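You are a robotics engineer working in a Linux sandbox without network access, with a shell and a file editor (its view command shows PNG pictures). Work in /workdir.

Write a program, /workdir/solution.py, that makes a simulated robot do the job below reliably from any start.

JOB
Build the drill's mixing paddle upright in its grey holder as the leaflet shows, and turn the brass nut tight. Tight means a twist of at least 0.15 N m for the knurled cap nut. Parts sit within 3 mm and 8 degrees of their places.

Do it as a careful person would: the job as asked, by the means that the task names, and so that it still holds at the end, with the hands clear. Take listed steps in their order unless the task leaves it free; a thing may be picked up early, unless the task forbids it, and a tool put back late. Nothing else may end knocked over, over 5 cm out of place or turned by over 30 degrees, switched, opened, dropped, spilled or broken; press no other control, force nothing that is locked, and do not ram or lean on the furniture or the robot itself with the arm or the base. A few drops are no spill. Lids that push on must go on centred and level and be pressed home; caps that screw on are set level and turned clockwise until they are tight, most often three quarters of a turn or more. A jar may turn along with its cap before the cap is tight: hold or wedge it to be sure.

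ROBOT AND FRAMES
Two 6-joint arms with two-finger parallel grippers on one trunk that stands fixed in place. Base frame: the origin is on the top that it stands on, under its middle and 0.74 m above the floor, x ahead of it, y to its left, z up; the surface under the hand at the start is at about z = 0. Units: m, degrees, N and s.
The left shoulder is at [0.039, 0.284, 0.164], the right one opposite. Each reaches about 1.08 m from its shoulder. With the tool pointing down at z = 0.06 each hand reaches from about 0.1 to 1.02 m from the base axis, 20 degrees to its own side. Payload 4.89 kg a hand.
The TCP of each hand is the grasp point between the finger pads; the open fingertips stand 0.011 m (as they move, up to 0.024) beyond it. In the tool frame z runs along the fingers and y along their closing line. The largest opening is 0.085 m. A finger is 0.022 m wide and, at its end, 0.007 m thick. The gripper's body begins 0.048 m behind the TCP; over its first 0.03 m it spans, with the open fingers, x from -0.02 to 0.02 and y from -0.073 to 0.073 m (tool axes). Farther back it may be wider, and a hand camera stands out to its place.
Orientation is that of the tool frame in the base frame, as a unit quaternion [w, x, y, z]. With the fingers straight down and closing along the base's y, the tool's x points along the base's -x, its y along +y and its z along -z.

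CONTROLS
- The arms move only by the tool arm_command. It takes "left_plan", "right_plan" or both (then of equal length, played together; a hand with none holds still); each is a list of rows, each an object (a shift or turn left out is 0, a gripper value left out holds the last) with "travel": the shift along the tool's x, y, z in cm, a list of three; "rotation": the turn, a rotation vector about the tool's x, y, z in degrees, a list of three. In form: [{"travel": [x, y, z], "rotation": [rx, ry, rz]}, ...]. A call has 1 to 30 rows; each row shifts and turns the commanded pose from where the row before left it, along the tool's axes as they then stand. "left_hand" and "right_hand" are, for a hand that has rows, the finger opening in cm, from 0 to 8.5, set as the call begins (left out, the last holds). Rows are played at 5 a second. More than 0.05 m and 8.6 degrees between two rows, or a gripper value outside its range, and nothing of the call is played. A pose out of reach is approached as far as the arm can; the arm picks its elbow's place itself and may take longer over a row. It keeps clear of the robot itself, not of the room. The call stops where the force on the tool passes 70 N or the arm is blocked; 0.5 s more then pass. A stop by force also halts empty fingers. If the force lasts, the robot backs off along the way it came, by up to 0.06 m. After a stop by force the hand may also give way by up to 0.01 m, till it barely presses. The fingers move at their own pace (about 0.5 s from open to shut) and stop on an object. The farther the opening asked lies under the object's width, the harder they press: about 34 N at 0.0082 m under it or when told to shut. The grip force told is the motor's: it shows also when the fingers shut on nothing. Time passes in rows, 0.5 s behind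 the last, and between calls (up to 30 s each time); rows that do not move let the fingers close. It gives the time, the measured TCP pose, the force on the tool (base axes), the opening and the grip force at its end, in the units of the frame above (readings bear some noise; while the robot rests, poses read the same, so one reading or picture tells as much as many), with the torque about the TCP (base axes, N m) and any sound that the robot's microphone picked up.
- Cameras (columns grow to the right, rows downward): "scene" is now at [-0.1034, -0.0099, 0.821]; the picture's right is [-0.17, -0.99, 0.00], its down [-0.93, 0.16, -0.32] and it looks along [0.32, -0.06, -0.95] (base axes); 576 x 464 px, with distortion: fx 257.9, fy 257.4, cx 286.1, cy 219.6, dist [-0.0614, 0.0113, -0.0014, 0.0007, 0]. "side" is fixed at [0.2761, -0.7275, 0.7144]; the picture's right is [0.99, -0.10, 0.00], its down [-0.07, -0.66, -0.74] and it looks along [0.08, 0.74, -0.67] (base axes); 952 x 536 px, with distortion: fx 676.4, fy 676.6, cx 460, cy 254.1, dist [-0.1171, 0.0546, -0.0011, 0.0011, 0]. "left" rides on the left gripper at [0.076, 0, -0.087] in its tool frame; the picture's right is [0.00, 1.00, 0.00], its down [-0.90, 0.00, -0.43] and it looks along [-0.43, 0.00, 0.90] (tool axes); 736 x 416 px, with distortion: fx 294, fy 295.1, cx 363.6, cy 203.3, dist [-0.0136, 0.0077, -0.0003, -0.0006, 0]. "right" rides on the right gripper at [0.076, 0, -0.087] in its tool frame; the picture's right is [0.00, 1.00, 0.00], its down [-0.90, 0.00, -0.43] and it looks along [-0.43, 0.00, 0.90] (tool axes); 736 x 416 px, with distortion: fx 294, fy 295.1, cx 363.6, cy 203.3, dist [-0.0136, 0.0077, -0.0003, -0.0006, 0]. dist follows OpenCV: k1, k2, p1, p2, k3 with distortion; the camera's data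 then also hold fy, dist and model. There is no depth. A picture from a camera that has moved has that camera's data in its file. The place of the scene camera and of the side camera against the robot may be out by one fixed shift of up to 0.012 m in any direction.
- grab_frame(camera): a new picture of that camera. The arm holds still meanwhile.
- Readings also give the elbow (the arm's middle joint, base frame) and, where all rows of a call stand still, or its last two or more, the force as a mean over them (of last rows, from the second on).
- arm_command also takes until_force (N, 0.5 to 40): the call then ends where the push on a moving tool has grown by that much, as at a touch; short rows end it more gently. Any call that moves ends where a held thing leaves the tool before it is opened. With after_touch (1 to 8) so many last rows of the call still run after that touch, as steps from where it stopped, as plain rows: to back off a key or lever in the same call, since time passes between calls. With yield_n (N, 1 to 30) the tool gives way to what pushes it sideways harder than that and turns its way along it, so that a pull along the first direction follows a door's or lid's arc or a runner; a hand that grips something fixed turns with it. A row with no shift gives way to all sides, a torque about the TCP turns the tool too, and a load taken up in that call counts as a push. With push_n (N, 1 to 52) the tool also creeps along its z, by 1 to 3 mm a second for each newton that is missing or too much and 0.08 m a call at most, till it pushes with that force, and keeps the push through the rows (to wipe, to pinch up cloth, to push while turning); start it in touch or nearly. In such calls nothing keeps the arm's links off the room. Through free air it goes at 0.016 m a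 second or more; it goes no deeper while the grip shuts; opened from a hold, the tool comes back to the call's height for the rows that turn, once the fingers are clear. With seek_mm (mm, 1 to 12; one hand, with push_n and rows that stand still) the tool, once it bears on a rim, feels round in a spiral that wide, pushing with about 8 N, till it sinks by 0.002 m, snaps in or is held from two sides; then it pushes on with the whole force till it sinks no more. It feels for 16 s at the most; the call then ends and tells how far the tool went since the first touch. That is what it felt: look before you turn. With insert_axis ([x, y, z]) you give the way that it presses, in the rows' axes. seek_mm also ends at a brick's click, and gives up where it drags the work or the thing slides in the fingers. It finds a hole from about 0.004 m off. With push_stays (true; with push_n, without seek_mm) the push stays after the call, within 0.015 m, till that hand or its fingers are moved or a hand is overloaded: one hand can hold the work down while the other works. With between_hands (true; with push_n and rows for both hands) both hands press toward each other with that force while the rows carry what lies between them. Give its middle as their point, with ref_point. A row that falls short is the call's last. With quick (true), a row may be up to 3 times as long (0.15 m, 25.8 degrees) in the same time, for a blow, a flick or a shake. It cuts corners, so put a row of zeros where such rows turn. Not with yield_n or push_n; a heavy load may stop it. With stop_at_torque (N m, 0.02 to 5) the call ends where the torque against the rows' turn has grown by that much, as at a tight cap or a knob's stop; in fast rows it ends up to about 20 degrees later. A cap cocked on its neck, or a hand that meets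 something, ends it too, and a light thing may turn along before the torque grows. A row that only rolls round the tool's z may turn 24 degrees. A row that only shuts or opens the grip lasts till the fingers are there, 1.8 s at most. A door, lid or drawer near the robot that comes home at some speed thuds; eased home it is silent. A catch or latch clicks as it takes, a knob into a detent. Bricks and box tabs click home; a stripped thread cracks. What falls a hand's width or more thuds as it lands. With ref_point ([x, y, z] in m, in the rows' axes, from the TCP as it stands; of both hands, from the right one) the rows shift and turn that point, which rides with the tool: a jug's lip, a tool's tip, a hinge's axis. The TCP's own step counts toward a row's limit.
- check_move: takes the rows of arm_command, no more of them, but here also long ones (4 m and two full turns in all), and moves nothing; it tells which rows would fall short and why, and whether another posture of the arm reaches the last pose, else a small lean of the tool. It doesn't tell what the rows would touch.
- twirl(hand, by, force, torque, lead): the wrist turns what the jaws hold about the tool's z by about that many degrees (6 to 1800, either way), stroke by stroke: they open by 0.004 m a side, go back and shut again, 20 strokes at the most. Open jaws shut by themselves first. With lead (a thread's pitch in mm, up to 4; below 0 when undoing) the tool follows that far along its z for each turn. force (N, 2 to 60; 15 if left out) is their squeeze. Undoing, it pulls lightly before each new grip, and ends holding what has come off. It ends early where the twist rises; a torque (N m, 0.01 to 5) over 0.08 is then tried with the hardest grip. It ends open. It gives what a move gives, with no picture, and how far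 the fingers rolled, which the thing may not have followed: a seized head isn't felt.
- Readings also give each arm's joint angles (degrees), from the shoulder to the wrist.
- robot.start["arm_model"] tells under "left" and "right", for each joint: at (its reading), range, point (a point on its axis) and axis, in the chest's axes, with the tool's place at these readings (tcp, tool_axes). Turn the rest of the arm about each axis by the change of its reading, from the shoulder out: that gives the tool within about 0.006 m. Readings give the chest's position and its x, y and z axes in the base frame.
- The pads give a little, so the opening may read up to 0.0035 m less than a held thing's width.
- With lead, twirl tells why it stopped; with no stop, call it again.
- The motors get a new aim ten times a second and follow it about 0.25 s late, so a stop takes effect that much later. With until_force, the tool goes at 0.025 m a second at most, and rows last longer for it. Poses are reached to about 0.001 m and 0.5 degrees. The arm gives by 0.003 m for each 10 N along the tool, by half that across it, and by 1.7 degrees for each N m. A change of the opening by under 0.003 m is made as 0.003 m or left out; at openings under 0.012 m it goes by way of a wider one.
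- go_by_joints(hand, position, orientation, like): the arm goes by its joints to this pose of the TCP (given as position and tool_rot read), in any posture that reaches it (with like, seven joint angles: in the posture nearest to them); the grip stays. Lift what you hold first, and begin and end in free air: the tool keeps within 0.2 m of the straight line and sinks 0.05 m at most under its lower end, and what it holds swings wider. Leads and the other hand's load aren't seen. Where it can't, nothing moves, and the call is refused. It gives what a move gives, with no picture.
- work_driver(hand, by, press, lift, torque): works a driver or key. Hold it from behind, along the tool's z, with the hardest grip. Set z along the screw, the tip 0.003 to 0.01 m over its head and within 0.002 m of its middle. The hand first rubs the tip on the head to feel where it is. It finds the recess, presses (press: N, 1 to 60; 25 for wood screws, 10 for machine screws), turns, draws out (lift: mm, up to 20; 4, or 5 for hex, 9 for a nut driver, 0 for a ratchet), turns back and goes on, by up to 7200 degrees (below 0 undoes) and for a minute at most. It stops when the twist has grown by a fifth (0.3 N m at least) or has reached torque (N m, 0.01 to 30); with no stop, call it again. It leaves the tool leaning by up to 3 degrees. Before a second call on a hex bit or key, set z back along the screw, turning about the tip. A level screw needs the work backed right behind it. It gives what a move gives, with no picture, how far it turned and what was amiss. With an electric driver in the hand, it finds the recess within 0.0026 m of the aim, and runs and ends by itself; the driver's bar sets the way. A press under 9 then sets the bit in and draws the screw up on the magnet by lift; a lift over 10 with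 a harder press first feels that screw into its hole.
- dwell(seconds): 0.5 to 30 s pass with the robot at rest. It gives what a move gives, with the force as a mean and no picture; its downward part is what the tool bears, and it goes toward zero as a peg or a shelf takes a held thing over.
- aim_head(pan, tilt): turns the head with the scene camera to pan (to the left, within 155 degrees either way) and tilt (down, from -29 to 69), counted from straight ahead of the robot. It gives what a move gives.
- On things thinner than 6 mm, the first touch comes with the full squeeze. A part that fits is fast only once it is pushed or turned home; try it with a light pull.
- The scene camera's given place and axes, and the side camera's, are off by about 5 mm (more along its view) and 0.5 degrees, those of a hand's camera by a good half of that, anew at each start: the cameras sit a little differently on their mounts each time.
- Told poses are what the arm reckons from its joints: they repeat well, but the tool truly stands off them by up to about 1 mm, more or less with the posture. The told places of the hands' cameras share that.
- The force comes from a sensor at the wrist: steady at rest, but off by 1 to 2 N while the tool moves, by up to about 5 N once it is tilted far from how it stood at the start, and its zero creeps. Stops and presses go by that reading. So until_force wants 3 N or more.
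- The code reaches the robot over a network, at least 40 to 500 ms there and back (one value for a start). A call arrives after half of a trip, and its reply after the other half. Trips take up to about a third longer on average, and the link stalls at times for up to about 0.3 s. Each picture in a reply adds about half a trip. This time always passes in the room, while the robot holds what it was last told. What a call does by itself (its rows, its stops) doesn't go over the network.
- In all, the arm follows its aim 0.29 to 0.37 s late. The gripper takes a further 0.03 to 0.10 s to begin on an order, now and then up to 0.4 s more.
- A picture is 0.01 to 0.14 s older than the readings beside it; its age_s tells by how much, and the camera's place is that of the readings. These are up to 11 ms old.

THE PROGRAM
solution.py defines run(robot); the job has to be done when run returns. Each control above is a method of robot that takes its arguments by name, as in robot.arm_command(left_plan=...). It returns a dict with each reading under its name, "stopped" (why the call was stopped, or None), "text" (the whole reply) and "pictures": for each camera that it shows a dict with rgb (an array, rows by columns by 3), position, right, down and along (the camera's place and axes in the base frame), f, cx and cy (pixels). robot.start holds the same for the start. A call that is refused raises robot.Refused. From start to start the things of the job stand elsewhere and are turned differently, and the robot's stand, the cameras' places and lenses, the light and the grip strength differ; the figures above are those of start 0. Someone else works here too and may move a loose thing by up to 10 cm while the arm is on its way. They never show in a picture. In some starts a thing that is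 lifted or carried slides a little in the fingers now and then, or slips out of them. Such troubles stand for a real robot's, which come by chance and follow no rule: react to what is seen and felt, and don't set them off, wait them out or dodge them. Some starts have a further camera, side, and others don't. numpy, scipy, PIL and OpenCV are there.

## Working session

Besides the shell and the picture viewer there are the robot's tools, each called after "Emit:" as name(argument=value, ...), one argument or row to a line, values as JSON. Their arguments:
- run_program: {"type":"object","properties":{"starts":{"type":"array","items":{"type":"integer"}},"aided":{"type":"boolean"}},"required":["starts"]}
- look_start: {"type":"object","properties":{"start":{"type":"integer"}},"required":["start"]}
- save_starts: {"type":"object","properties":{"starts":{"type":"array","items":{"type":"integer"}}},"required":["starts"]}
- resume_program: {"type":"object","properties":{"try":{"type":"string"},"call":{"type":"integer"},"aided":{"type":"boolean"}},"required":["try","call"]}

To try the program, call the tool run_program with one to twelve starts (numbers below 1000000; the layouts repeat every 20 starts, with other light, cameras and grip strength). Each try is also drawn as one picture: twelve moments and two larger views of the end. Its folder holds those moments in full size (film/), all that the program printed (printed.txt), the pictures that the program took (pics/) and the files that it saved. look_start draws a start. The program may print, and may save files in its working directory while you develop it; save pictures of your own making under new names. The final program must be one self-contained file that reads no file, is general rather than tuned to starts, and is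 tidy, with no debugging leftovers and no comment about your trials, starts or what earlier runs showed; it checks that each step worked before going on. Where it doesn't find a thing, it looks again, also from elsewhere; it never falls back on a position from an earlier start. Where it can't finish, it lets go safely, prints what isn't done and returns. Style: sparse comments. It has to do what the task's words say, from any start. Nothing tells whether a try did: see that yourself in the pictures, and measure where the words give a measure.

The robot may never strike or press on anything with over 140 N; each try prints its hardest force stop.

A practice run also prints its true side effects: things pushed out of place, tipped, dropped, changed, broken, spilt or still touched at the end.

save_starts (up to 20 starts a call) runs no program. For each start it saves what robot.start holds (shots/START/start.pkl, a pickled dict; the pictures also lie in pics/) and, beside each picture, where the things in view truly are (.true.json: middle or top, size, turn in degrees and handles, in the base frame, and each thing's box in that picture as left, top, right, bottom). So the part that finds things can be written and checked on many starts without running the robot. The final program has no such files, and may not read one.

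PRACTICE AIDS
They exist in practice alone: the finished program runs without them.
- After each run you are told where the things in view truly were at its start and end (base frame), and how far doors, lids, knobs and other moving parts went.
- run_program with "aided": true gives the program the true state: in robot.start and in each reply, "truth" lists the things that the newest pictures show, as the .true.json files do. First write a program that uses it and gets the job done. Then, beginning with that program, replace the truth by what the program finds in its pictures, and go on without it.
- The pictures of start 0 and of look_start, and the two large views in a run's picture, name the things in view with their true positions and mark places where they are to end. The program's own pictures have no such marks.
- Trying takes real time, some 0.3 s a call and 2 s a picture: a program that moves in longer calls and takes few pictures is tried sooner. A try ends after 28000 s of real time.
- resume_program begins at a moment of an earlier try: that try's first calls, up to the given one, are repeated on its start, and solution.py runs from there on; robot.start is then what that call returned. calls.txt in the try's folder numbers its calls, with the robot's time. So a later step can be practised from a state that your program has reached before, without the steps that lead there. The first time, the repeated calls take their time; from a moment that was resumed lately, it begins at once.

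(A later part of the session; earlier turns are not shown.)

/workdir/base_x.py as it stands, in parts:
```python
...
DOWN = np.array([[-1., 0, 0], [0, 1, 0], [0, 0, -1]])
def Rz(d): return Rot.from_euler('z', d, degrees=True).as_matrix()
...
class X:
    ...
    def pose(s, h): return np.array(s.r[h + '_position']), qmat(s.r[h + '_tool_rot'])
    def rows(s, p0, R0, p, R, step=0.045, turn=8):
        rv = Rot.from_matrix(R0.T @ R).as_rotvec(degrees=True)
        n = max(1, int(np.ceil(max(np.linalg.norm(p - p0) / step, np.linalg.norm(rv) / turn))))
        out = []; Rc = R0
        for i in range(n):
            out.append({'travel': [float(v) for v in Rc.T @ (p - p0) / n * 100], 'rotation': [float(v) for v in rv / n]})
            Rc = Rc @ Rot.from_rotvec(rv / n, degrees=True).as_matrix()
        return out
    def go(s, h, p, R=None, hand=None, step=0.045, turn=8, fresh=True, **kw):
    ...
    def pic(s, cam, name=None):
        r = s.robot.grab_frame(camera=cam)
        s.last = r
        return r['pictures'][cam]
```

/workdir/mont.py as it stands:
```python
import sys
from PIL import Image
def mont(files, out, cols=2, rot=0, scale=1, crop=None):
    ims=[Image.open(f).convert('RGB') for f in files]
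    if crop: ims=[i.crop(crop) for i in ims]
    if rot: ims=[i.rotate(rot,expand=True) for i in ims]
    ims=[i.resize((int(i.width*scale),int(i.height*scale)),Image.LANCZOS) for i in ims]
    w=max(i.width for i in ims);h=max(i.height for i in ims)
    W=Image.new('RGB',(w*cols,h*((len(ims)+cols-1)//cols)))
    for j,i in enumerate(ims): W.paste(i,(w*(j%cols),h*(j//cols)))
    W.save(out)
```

View /workdir/v/a.png

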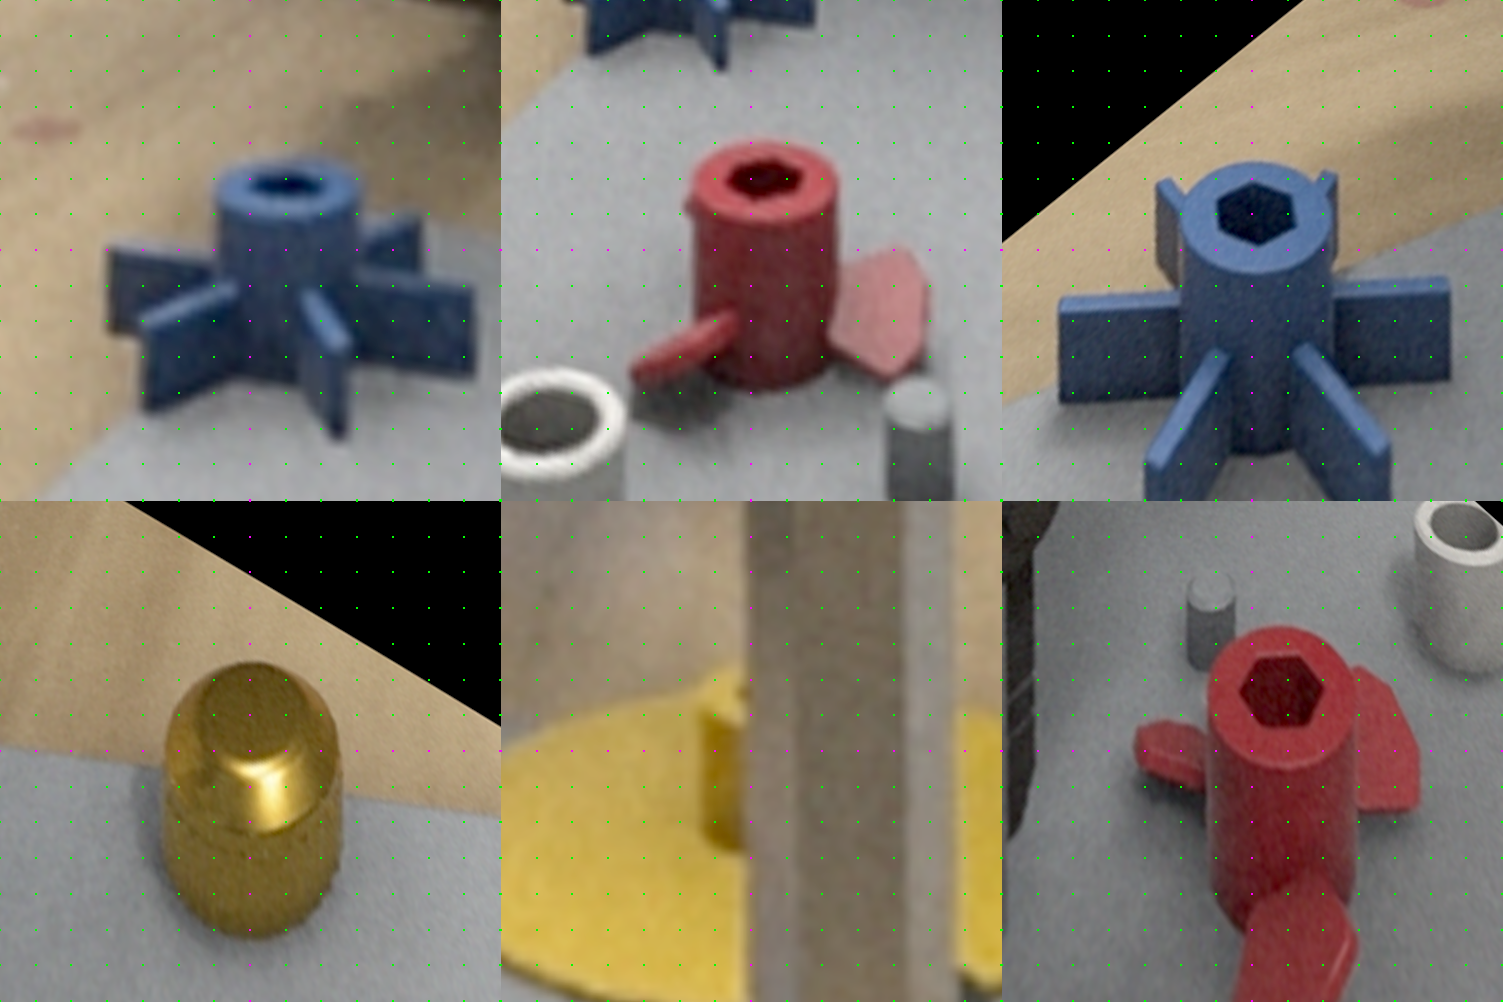

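View /workdir/v/b.png

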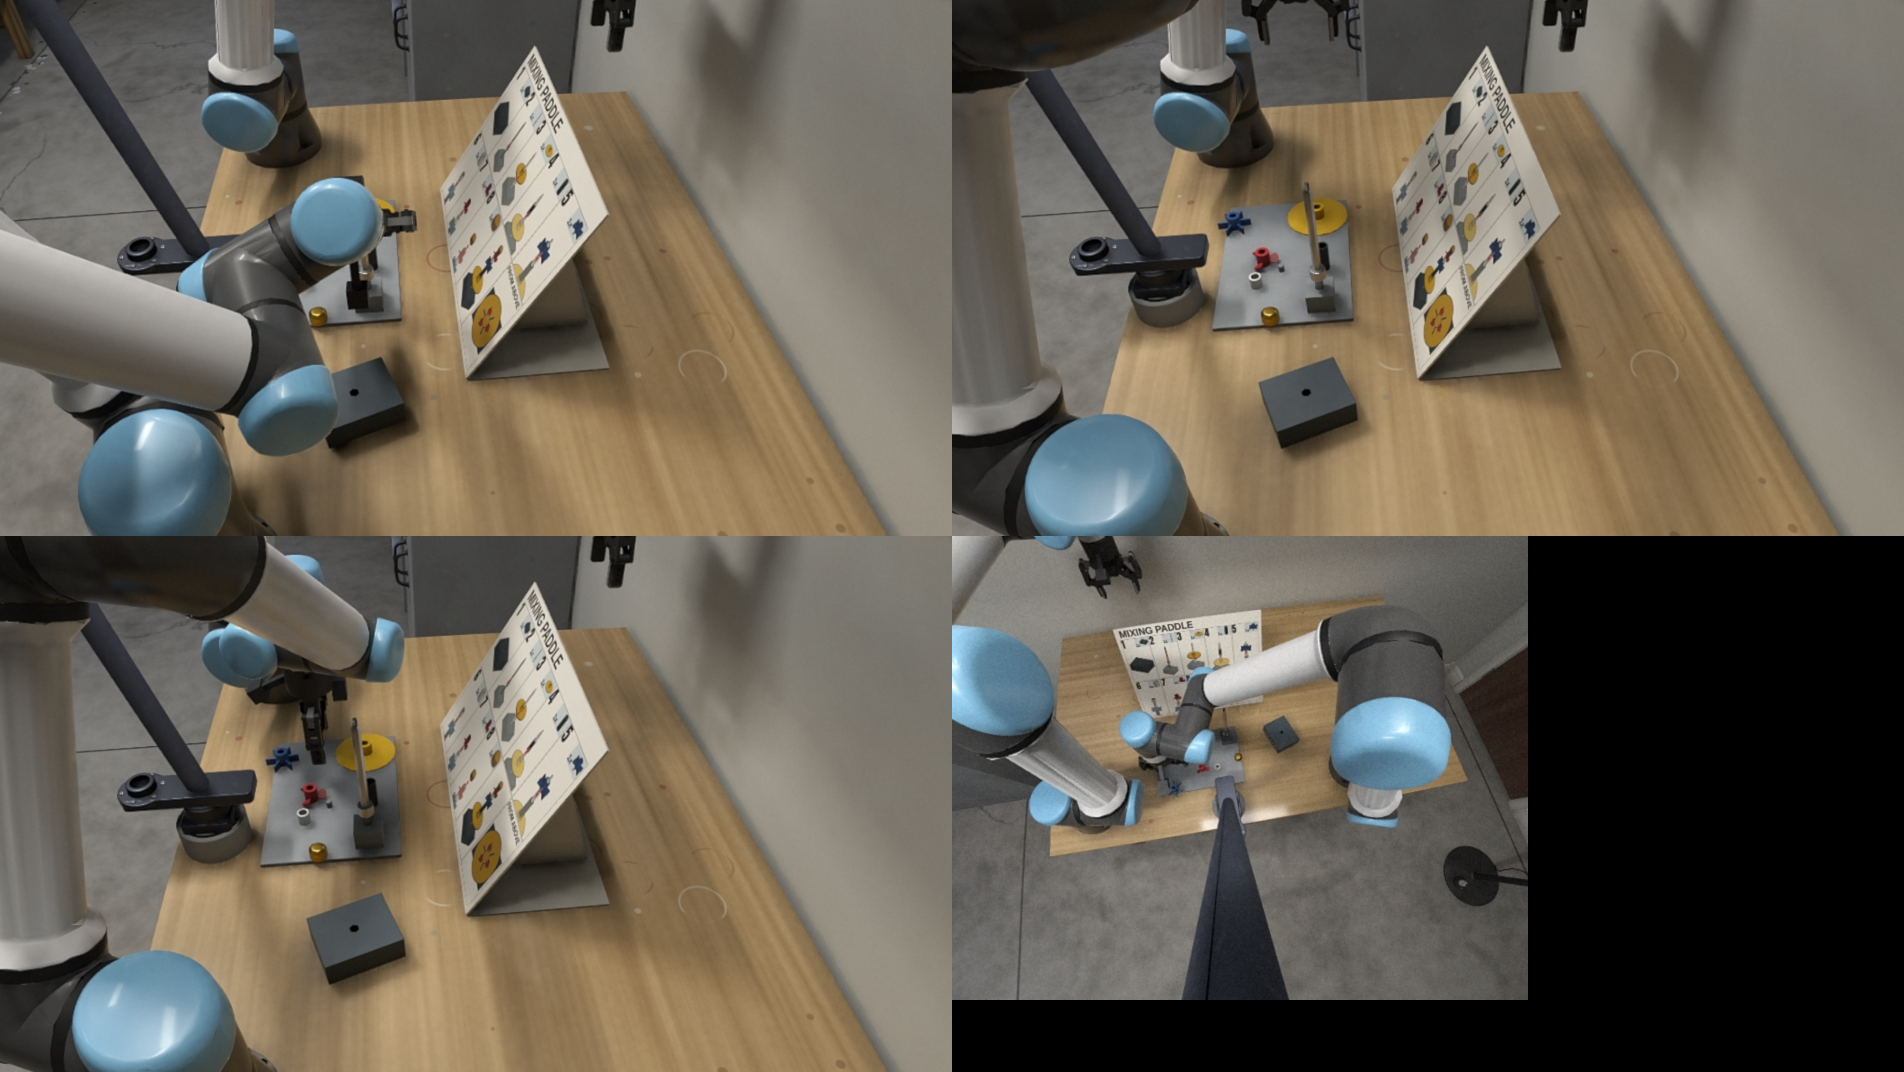

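View /workdir/v/c.png

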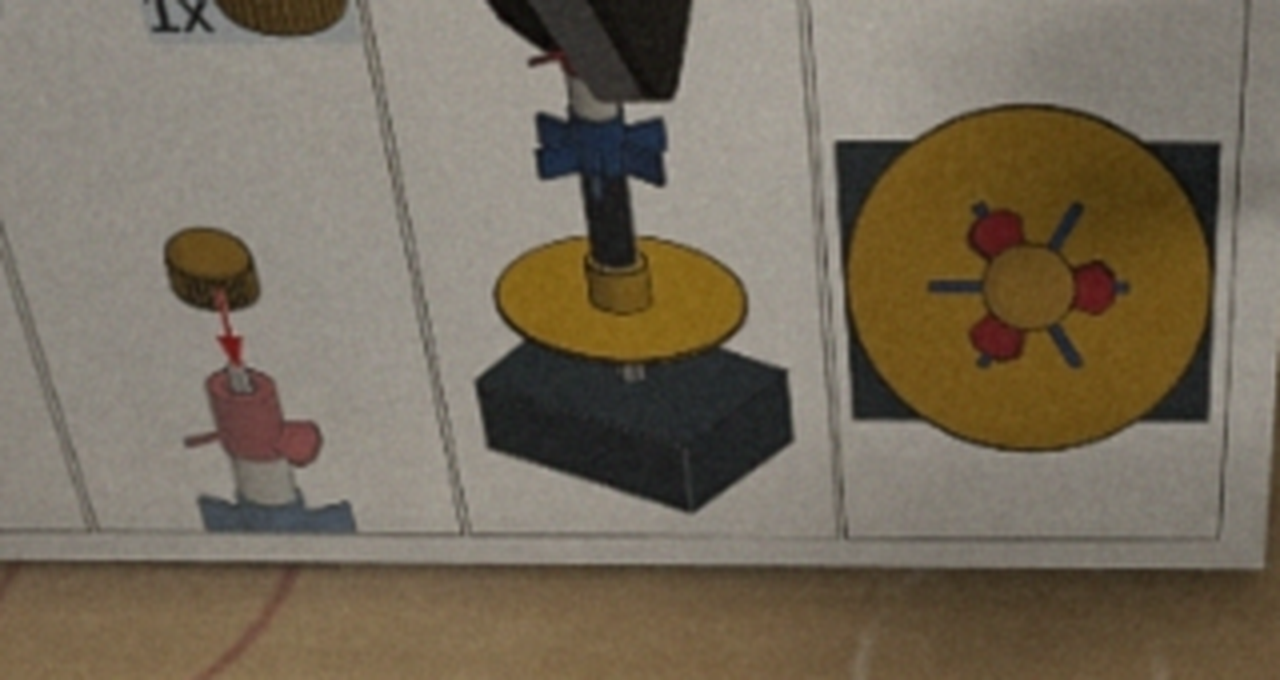

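```bash
cd /workdir; cat >> base_x.py <<'EOF'
    def path(s, h, poses, **kw):
        p0, R0 = s.pose(h); rows = []
        for p, R in poses:
            rows += s.rows(p0, R0, np.array(p), R); p0, R0 = np.array(p), R
        for i in range(0, len(rows), 30):
            s.r = s.robot.arm_command(**{h + '_plan': rows[i:i + 30]}, **kw)
        print('path', h, s.r[h + '_position'], s.r['stopped'], s.r[h + '_joint angles'], s.r['t'])
    def park(s, to=-140):
        p, R = s.pose('left'); b = np.array([0.06, 0.42, 0]); q1 = s.r['left_joint angles'][0]
        a = [([p[0], p[1], 0.42], R)]
        for q in np.linspace(q1, to, 16):
            a.append((b + Rz(-q) @ np.array([0.40, -0.134, 0.42]), Rz(-q) @ DOWN))
        s.path('left', a)
    def chk(s, h, poses):
        p0, R0 = s.pose(h); rows = []
        for p, R in poses:
            rows += s.rows(p0, R0, np.array(p), R, 10, 1000); p0, R0 = np.array(p), R
        try:
            r = s.robot.check_move(**{h + '_plan': rows})
        except s.robot.Refused as e:
            print('refused', e); return
        return r
EOF
cat base_x.py > solution.py; cat >> solution.py <<'EOF'
def run(robot):
    x = X(robot)
    x.park()
    p, R = x.pose('right')
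    x.go('right', [p[0], p[1], 0.40], DOWN)
    x.go('right', [0.22, 0.1, 0.33], DOWN)
    x.pic('scene'); x.pic('side')
    r = x.chk('right', [([0.22, 0.1, 0.1], DOWN)]); print(r)
    for P in ([0.093, 0.017, 0.034], [0.105, 0.077, 0.046], [0.079, 0.264, 0.038], [0.109, 0.276, 0.038], [0.041, 0.177, 0.038], [0.079, -0.106, 0.026], [0.081, -0.156, 0.026], [0.071, -0.137, 0.03], [0.141, -0.137, 0.1],[0.147, -0.213, 0.1],[0.224, -0.261, 0.1],[0.147, -0.213, 0.25]):
        for yaw in (0, 60, 120, 180):
            R = Rz(yaw) @ DOWN
            r = x.chk('right', [([0.22, P[1], 0.33], Rz(yaw / 2) @ DOWN), ([0.2, P[1], 0.25], R), ([P[0], P[1], P[2] + 0.06], R), (P, R)])
            print(P, yaw, r and r['text'])
    # gripper shape from the side camera
    x.go('right', [0.3, -0.35, 0.33], DOWN)
    x.go('right', [0.33, -0.40, 0.2], DOWN); x.pic('side')
    x.go('right', [0.33, -0.40, 0.2], DOWN, hand=2.0); x.pic('side'); x.pic('right')
    x.go('right', [0.33, -0.40, 0.2], Rz(90) @ DOWN); x.pic('side')
    x.go('right', [0.33, -0.40, 0.2], Rz(90) @ DOWN, hand=8.5); x.pic('side')
EOF
```

```text
(no output)
```

Emit:
run_program(
  starts=[0],
)

```text
start 0: the program ran to its end; ended at 46 s after 65 calls; force stops 0; side effects: none; picture: runs/004_start0/film.png
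truly, at the start (base frame, m): paddle holder middle [0.207, -0.211, 0.019], turned -161.0 degrees; paddle shaft middle [0.225, -0.03, 0.114], turned -90.0 degrees; splash guard middle [0.22, 0.171, 0.019], turned -151.0 degrees; long spacer middle [0.23, 0.045, 0.031], turned -90.0 degrees; six-blade turbine middle [0.084, 0.16, 0.02], turned -172.0 degrees; short spacer middle [0.129, 0.015, 0.018], turned -177.0 degrees; three-blade propeller middle [0.14, 0.065, 0.02], turned 8.0 degrees; knurled cap nut middle [0.153, -0.056, 0.017], turned 76.0 degrees; paddle leaflet middle [0.445, 0.029, 0.133], turned -90.0 degrees
truly, at the end (base frame, m): paddle holder middle [0.207, -0.211, 0.019], turned -161.0 degrees; paddle shaft middle [0.225, -0.03, 0.114], turned -90.0 degrees; splash guard middle [0.22, 0.171, 0.019], turned -151.0 degrees; long spacer middle [0.23, 0.045, 0.031], turned -90.0 degrees; six-blade turbine middle [0.084, 0.16, 0.02], turned -172.0 degrees; short spacer middle [0.129, 0.015, 0.018], turned -177.0 degrees; three-blade propeller middle [0.14, 0.065, 0.02], turned 8.0 degrees; knurled cap nut middle [0.153, -0.056, 0.017], turned 76.0 degrees; paddle leaflet middle [0.445, 0.029, 0.133], turned -90.0 degrees
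: the arm would meet the other arm; short by 0.034 m and 25.0 degrees; no clear posture reaches the last pose from here; it does with the tool turned by [26.0, 15.0, 0.0] degrees about the base axes)
[0.041, 0.177, 0.038] 180 right hand would fall short: row 2, 3, 4 (row 2: the arm would meet the other arm; short by 0.034 m and 37.0 degrees; no clear posture reaches the last pose from here)
[0.079, -0.106, 0.026] 0 every row is in reach
[0.079, -0.106, 0.026] 60 every row is in reach
[0.079, -0.106, 0.026] 120 every row is in reach
[0.079, -0.106, 0.026] 180 every row is in reach
[0.081, -0.156, 0.026] 0 every row is in reach
[0.081, -0.156, 0.026] 60 every row is in reach
[0.081, -0.156, 0.026] 120 every row is in reach
[0.081, -0.156, 0.026] 180 every row is in reach
[0.071, -0.137, 0.03] 0 every row is in reach
[0.071, -0.137, 0.03] 60 every row is in reach
[0.071, -0.137, 0.03] 120 every row is in reach
[0.071, -0.137, 0.03] 180 every row is in reach
[0.141, -0.137, 0.1] 0 every row is in reach
[0.141, -0.137, 0.1] 60 every row is in reach
[0.141, -0.137, 0.1] 120 every row is in reach
[0.141, -0.137, 0.1] 180 every row is in reach
[0.147, -0.213, 0.1] 0 every row is in reach
[0.147, -0.213, 0.1] 60 every row is in reach
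[0.147, -0.213, 0.1] 120 every row is in reach
[0.147, -0.213, 0.1] 180 every row is in reach
[0.224, -0.261, 0.1] 0 every row is in reach
[0.224, -0.261, 0.1] 60 every row is in reach
[0.224, -0.261, 0.1] 120 every row is in reach
[0.224, -0.261, 0.1] 180 every row is in reach
[0.147, -0.213, 0.25] 0 every row is in reach
[0.147, -0.213, 0.25] 60 every row is in reach
[0.147, -0.213, 0.25] 120 every row is in reach
[0.147, -0.213, 0.25] 180 every row is in reach
go right [ 0.3  -0.35  0.33] err [-0.6  0.  -0.1] [-0.3  0.   0. ] None F [0.4, 0.3, -0.7] op 0.0852 q [-16.5, -40.1, 0.0, 117.9, 77.8, 89.7, -16.6] t 32.6 []
go right [ 0.33 -0.4   0.2 ] err [ 0.7 -1.   0.8] [0.2 0.1 0. ] None F [-0.4, 0.2, -0.5] op 0.0852 q [-25.3, -36.1, 0.0, 135.6, 99.5, 90.2, -25.4] t 34.4 []
go right [ 0.33 -0.4   0.2 ] err [-1.4  0.4 -0.6] [0.3 0.  0. ] None F [0.1, 0.1, -0.4] op 0.02 q [-25.2, -36.5, 0.0, 136.0, 99.6, 90.3, -25.2] t 37.8 []
go right [ 0.33 -0.4   0.2 ] err [ 0.3  0.1 -1. ] [ 0.2 -0.  -0.2] None F [-0.4, 0.0, -0.2] op 0.02 q [-25.5, -36.3, 0.0, 136.0, 99.8, 89.9, -115.7] t 42.3 []
go right [ 0.33 -0.4   0.2 ] err [0.5 0.3 0.1] [-0.2 -0.1 -0. ] None F [-0.1, 0.2, -0.8] op 0.0852 q [-25.3, -36.0, 0.0, 135.6, 99.3, 90.0, -115.3] t 44.8 []
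```

```bash
cd /workdir; cut -c1-330 runs/004_start0/printed.txt | head -26; ls runs/004_start0/pics/*.png | xargs -n1 basename | tr '\n' ' '; python3 -c "
from mont import *
import glob
f=sorted(glob.glob('runs/004_start0/pics/*.png'))[4:]
mont(f,'v/a.png',2,0,1)"
```

```text
path left [0.5967, 0.2105, 0.4036] stopped in row 2 (left hand): the arm was blocked; the commanded pose is now the measured one [7.9, 10.1, 0.0, 70.6, 80.4, 90.1, 9.4] 2.9
go right [ 0.5119 -0.2295  0.4   ] err [-0.4 -0.3  0.2] [ 0.  -0.1  0. ] None F [-0.3, 0.7, -0.2] op 0.0852 q [7.0, -2.3, 0.0, 84.5, 82.3, 90.0, 7.0] t 4.2 []
go right [0.22 0.1  0.33] err [ 0.4 -0.1 -0.2] [0. 0. 0.] None F [0.4, 0.3, -0.4] op 0.0852 q [58.6, 4.8, 0.0, 87.5, 92.3, 90.0, 58.6] t 8.1 []
{'stopped': None, 'text': 'every row is in reach', 'every row is in reach': '', 'pictures': {}}
[0.093, 0.017, 0.034] 0 right hand would fall short: row 4 (row 4: the arm would meet the robot's body; short by 0.055 m and 0.0 degrees; no clear posture reaches the last pose from here; it does with the tool turned by [-15.0, 0.0, 0.0] degrees about the base axes)
[0.093, 0.017, 0.034] 60 every row is in reach
[0.093, 0.017, 0.034] 120 right hand would fall short: row 4 (row 4: the arm would meet the robot's body; short by 0.029 m and 0.0 degrees; no clear posture reaches the last pose from here)
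[0.093, 0.017, 0.034] 180 every row is in reach
[0.105, 0.077, 0.046] 0 every row is in reach
[0.105, 0.077, 0.046] 60 every row is in reach
[0.105, 0.077, 0.046] 120 every row is in reach
[0.105, 0.077, 0.046] 180 every row is in reach
[0.079, 0.264, 0.038] 0 right hand would fall short: row 1, 2, 3, 4 (row 1: the arm would meet the other arm; short by 0.065 m and 0.0 degrees; no clear posture reaches the last pose from here)
[0.079, 0.264, 0.038] 60 right hand would fall short: row 1, 2, 3, 4 (row 1: the arm would meet the other arm; short by 0.065 m and 12.0 degrees; no clear posture reaches the last pose from here)
[0.079, 0.264, 0.038] 120 right hand would fall short: row 1, 2, 3, 4 (row 1: the arm would meet the other arm; short by 0.064 m and 23.0 degrees; no clear posture reaches the last pose from here)
[0.079, 0.264, 0.038] 180 right hand would fall short: row 1, 2, 3, 4 (row 1: the arm would meet the other arm; short by 0.065 m and 36.0 degrees; no clear posture reaches the last pose from here)
[0.109, 0.276, 0.038] 0 right hand would fall short: row 1, 2, 3, 4 (row 1: the arm would meet the other arm; short by 0.077 m and 0.0 degrees; no clear posture reaches the last pose from here)
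[0.109, 0.276, 0.038] 60 right hand would fall short: row 1, 2, 3, 4 (row 1: the arm would meet the other arm; short by 0.077 m and 14.0 degrees; no clear posture reaches the last pose from here)
[0.109, 0.276, 0.038] 120 right hand would fall short: row 1, 2, 3, 4 (row 1: the arm would meet the other arm; short by 0.077 m and 26.0 degrees; no clear posture reaches the last pose from here)
[0.109, 0.276, 0.038] 180 right hand would fall short: row 1, 2, 3, 4 (row 1: the arm would meet the other arm; short by 0.077 m and 39.0 degrees; no clear posture reaches the last pose from here)
[0.041, 0.177, 0.038] 0 right hand would fall short: row 2, 3, 4 (row 2: the arm would meet the other arm; short by 0.034 m and 0.0 degrees; no clear posture reaches the last pose from here)
[0.041, 0.177, 0.038] 60 right hand would fall short: row 2, 3, 4 (row 2: the arm would meet the other arm; short by 0.033 m and 13.0 degrees; no clear posture reaches the last pose from here; it does with the tool turned by [15.0, 26.0, 0.0] degrees about the base axes)
[0.041, 0.177, 0.038] 120 right hand would fall short: row 2, 3, 4 (row 2: the arm would meet the other arm; short by 0.034 m and 25.0 degrees; no clear posture reaches the last pose from here; it does with the tool turned by [26.0, 15.0, 0.0] degrees about the base axes)
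[0.041, 0.177, 0.038] 180 right hand would fall short: row 2, 3, 4 (row 2: the arm would meet the other arm; short by 0.034 m and 37.0 degrees; no clear posture reaches the last pose from here)
[0.079, -0.106, 0.026] 0 every row is in reach
[0.079, -0.106, 0.026] 60 every row is in reach
000_left.png 000_right.png 000_scene.png 000_side.png 006_scene.png 007_side.png 063_side.png 066_side.png 067_right.png 070_side.png 072_side.png 
```

View /workdir/v/a.png

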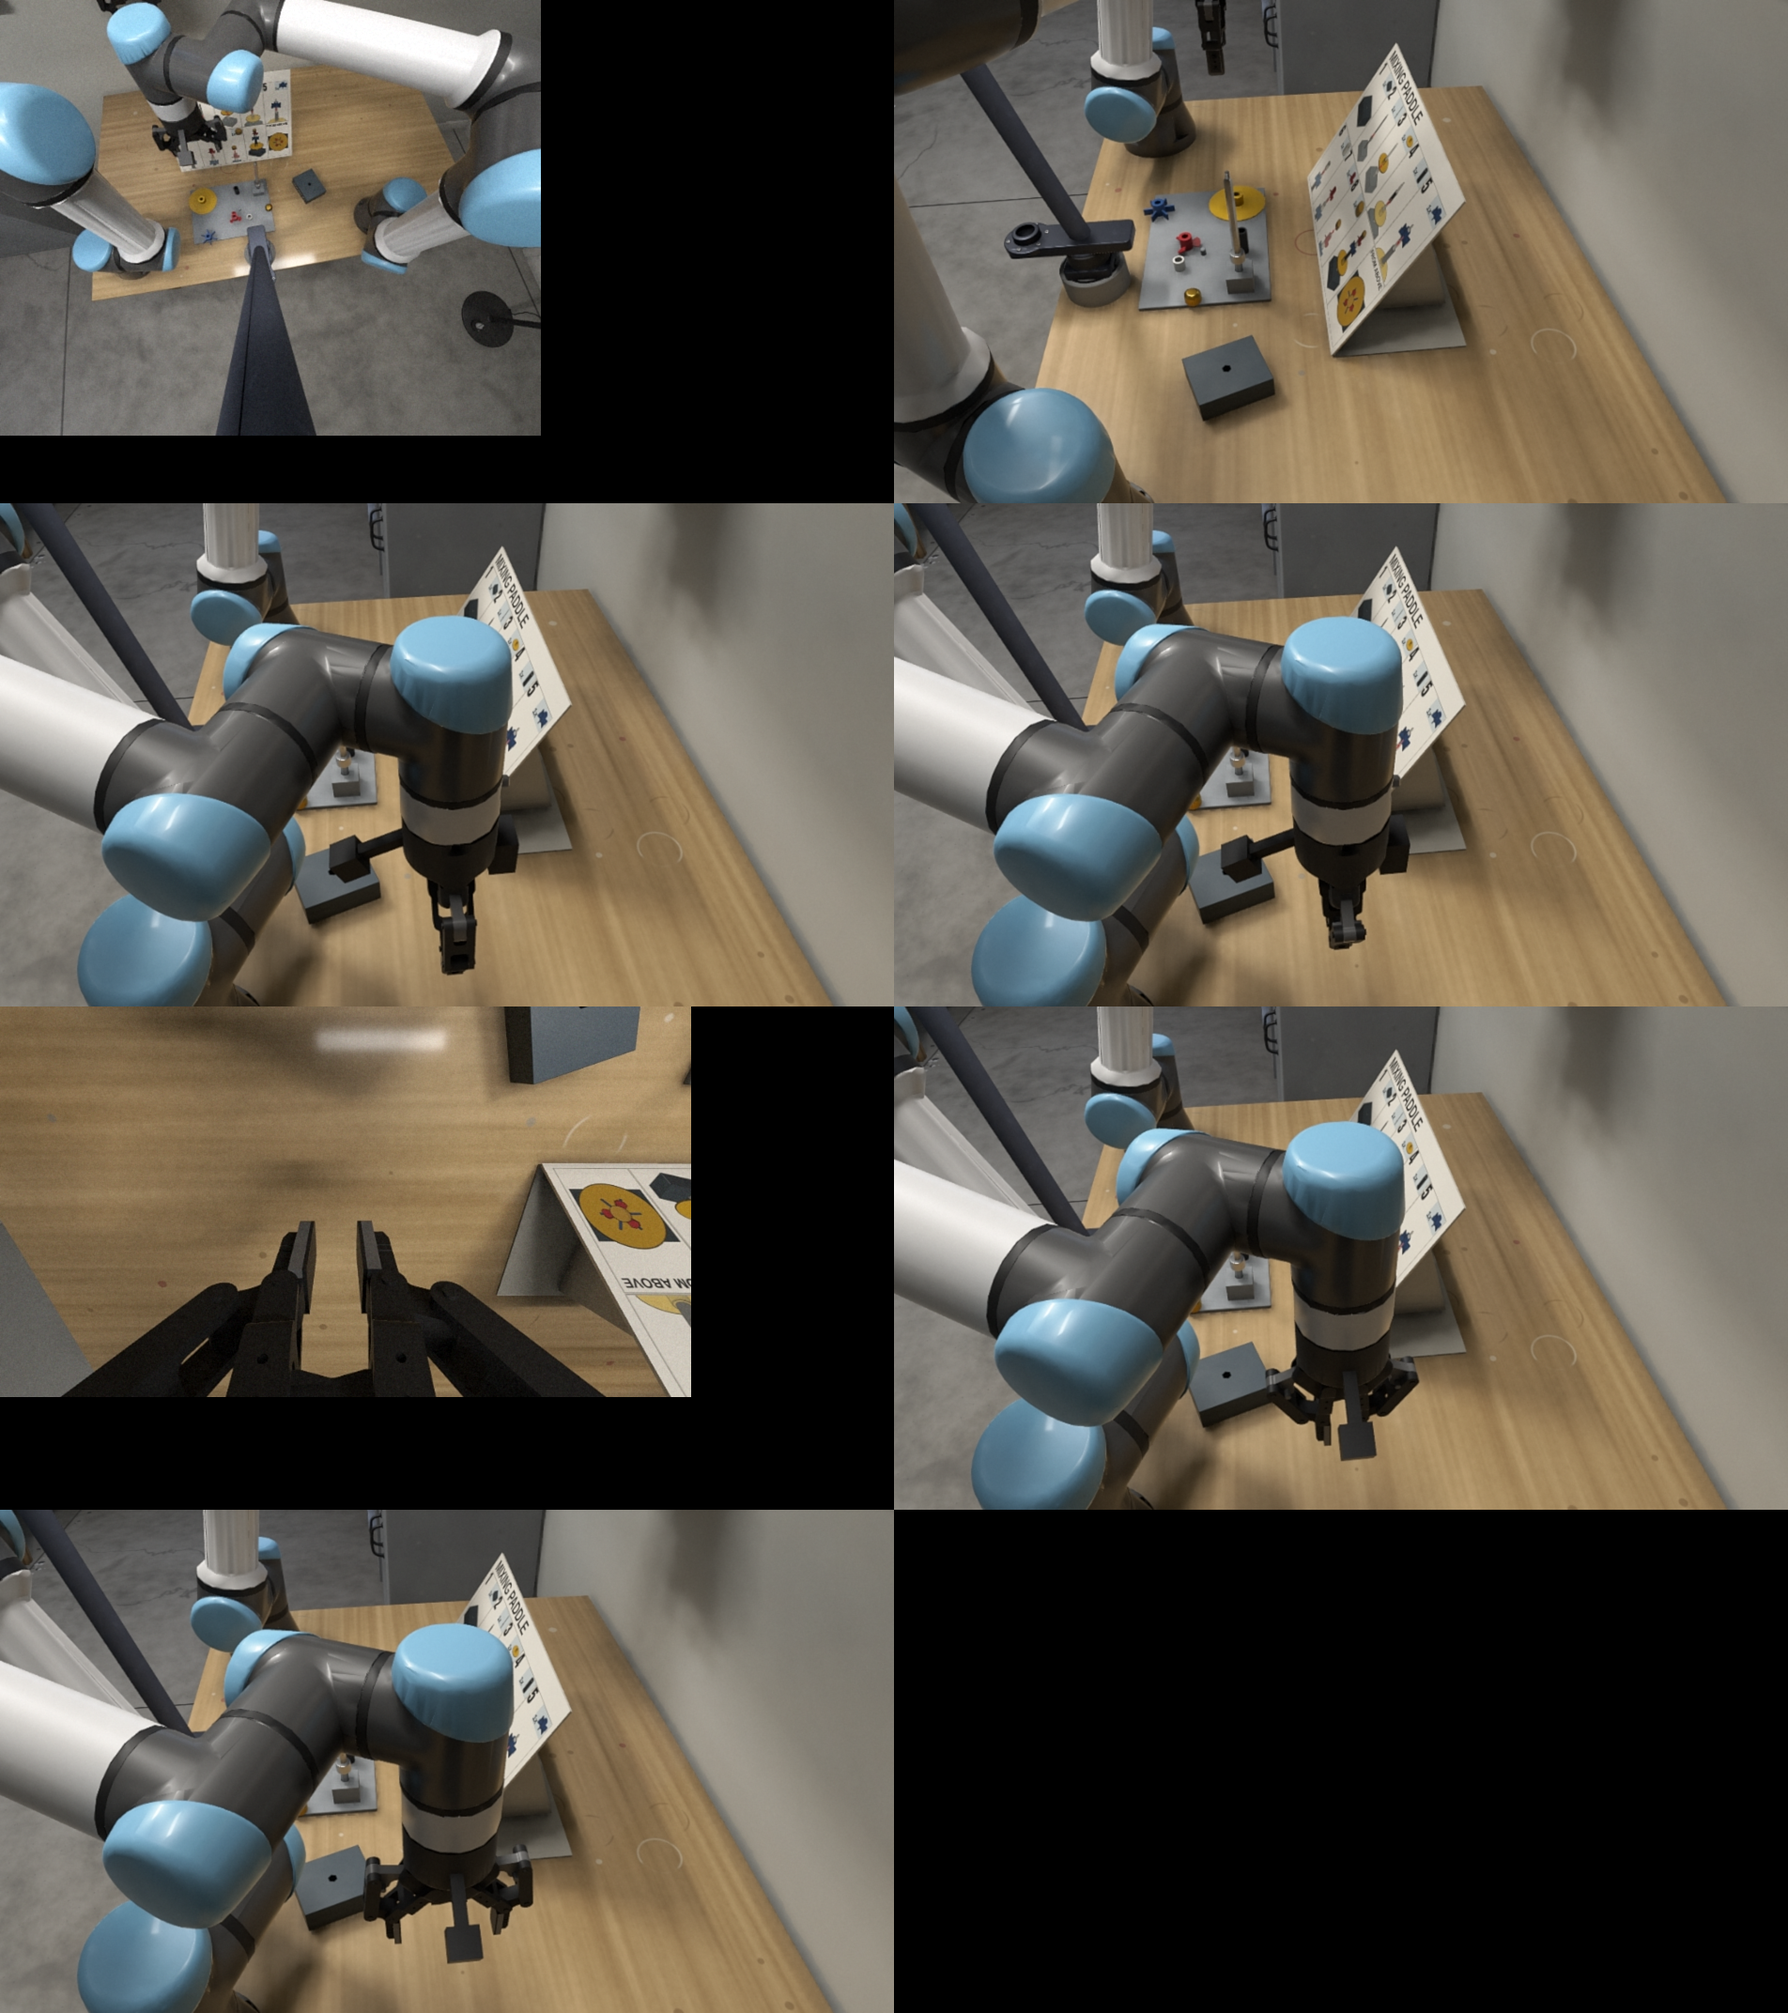

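```bash
cd /workdir; head -4 runs/004_start0/calls.txt; cat base_x.py > solution.py; cat >> solution.py <<'EOF'
def run(robot):
    x = X(robot)
    for pan, tilt in ((0, 10), (60, 20), (120, 30), (-70, 20)):
        try:
            r = robot.aim_head(pan=pan, tilt=tilt); x.pic('scene')
        except robot.Refused as e: print(e)
    p, R = x.pose('left')
    for z in (0.34, 0.37, 0.39, 0.41):
        x.go('left', [p[0], p[1], z], R, until_force=5)
        if x.r['stopped']: break
    print(x.r['text'])
EOF
```

```text
1 1.6 s arm_command
2 2.9 s arm_command
3 4.2 s arm_command
4 8.1 s arm_command
```

Emit:
run_program(
  starts=[0],
)

```text
start 0: the program ran to its end; ended at 21 s after 12 calls; force stops 0; side effects: none; picture: runs/005_start0/film.png
truly, at the start (base frame, m): paddle holder middle [0.207, -0.211, 0.019], turned -161.0 degrees; paddle shaft middle [0.225, -0.03, 0.114], turned -90.0 degrees; splash guard middle [0.22, 0.171, 0.019], turned -151.0 degrees; long spacer middle [0.23, 0.045, 0.031], turned -90.0 degrees; six-blade turbine middle [0.084, 0.16, 0.02], turned -172.0 degrees; short spacer middle [0.129, 0.015, 0.018], turned -177.0 degrees; three-blade propeller middle [0.14, 0.065, 0.02], turned 8.0 degrees; knurled cap nut middle [0.153, -0.056, 0.017], turned 76.0 degrees; paddle leaflet middle [0.445, 0.029, 0.133], turned -90.0 degrees
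truly, at the end (base frame, m): paddle holder middle [0.207, -0.211, 0.019], turned -161.0 degrees; paddle shaft middle [0.225, -0.03, 0.114], turned -90.0 degrees; splash guard middle [0.22, 0.171, 0.019], turned -151.0 degrees; long spacer middle [0.23, 0.045, 0.031], turned -90.0 degrees; six-blade turbine middle [0.084, 0.16, 0.02], turned -172.0 degrees; short spacer middle [0.129, 0.015, 0.018], turned -177.0 degrees; three-blade propeller middle [0.14, 0.065, 0.02], turned 8.0 degrees; knurled cap nut middle [0.153, -0.056, 0.017], turned 76.0 degrees; paddle leaflet middle [0.445, 0.029, 0.133], turned -90.0 degrees
go left [0.5977 0.2012 0.34  ] err [-0.1  0.   0.8] [0. 0. 0.] None F [0.3, 0.0, -0.1] op 0.0852 q [8.8, 9.8, 0.0, 80.2, 90.1, 90.0, 8.8] t 14.5 []
go left [0.5977 0.2012 0.37  ] err [-0.3 -0.2 -0.3] [ 0.  -0.1  0. ] None F [0.3, 0.0, 0.0] op 0.0852 q [8.8, 9.9, 0.0, 75.8, 85.8, 90.0, 8.8] t 16.8 []
go left [0.5977 0.2012 0.39  ] err [ 0.4  0.4 -0.3] [0. 0. 0.] None F [0.1, -0.3, 0.2] op 0.0852 q [8.8, 10.3, 0.0, 72.5, 82.8, 90.0, 8.8] t 18.6 []
go left [0.5977 0.2012 0.41  ] err [-1.2  0.  -6.3] [0.  0.3 0. ] stopped in row 1 (left hand): the arm was blocked (hand on something outside); the commanded pose is now the measured one F [0.1, -0.3, 0.1] op 0.0852 q [8.8, 10.7, 0.0, 69.8, 80.1, 89.9, 8.8] t 20.6 []
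t: 20.6
left_position: [0.5965, 0.2012, 0.4037]
left_tool_rot: [-0.003, 0.0, 1.0, 0.0]
left_wrist_force: [0.1, -0.3, 0.1]
left_moment: [0.06, 0.01, 0.0]
left_opening: 0.0852
left_gripper_force: 0.1
left_joint angles: [8.8, 10.7, 0.0, 69.8, 80.1, 89.9, 8.8]
left_elbow: [0.1371, 0.401, 0.582]
right_position: [0.5119, -0.2296, 0.3512]
right_tool_rot: [0.0, 0.0, 1.0, 0.0]
right_wrist_force: [0.1, -0.1, -0.2]
right_moment: [0.02, 0.03, 0.0]
right_opening: 0.0852
right_gripper_force: 0.0
right_joint angles: [6.9, -2.8, 0.0, 92.1, 89.4, 90.0, 6.9]
right_elbow: [0.0389, -0.416, 0.589]
left joints allow a turn about the tool's z of: [180.0, -160.0]
the left wrist leant on something, up to 42 N
chest position: [-0.0001, -0.0001, 0.1639]
chest axes: [[1.0, 0.0, 0.0], [0.0, 1.0, 0.0], [0.0, 0.0, 1.0]]
head pan, tilt: [-70.1, 19.9]
hardest press of base, trunk or arm so far: 31 N
stops so far: 1
stopped in row 1 (left hand): the arm was blocked (hand on something outside); the commanded pose is now the measured one
```

```bash
cd /workdir; python3 -c "
from mont import *
import glob
f=sorted(glob.glob('runs/005_start0/pics/*.png'))[4:]
mont(f,'v/a.png',2,0,1.5)"
```

```text
(no output)
```

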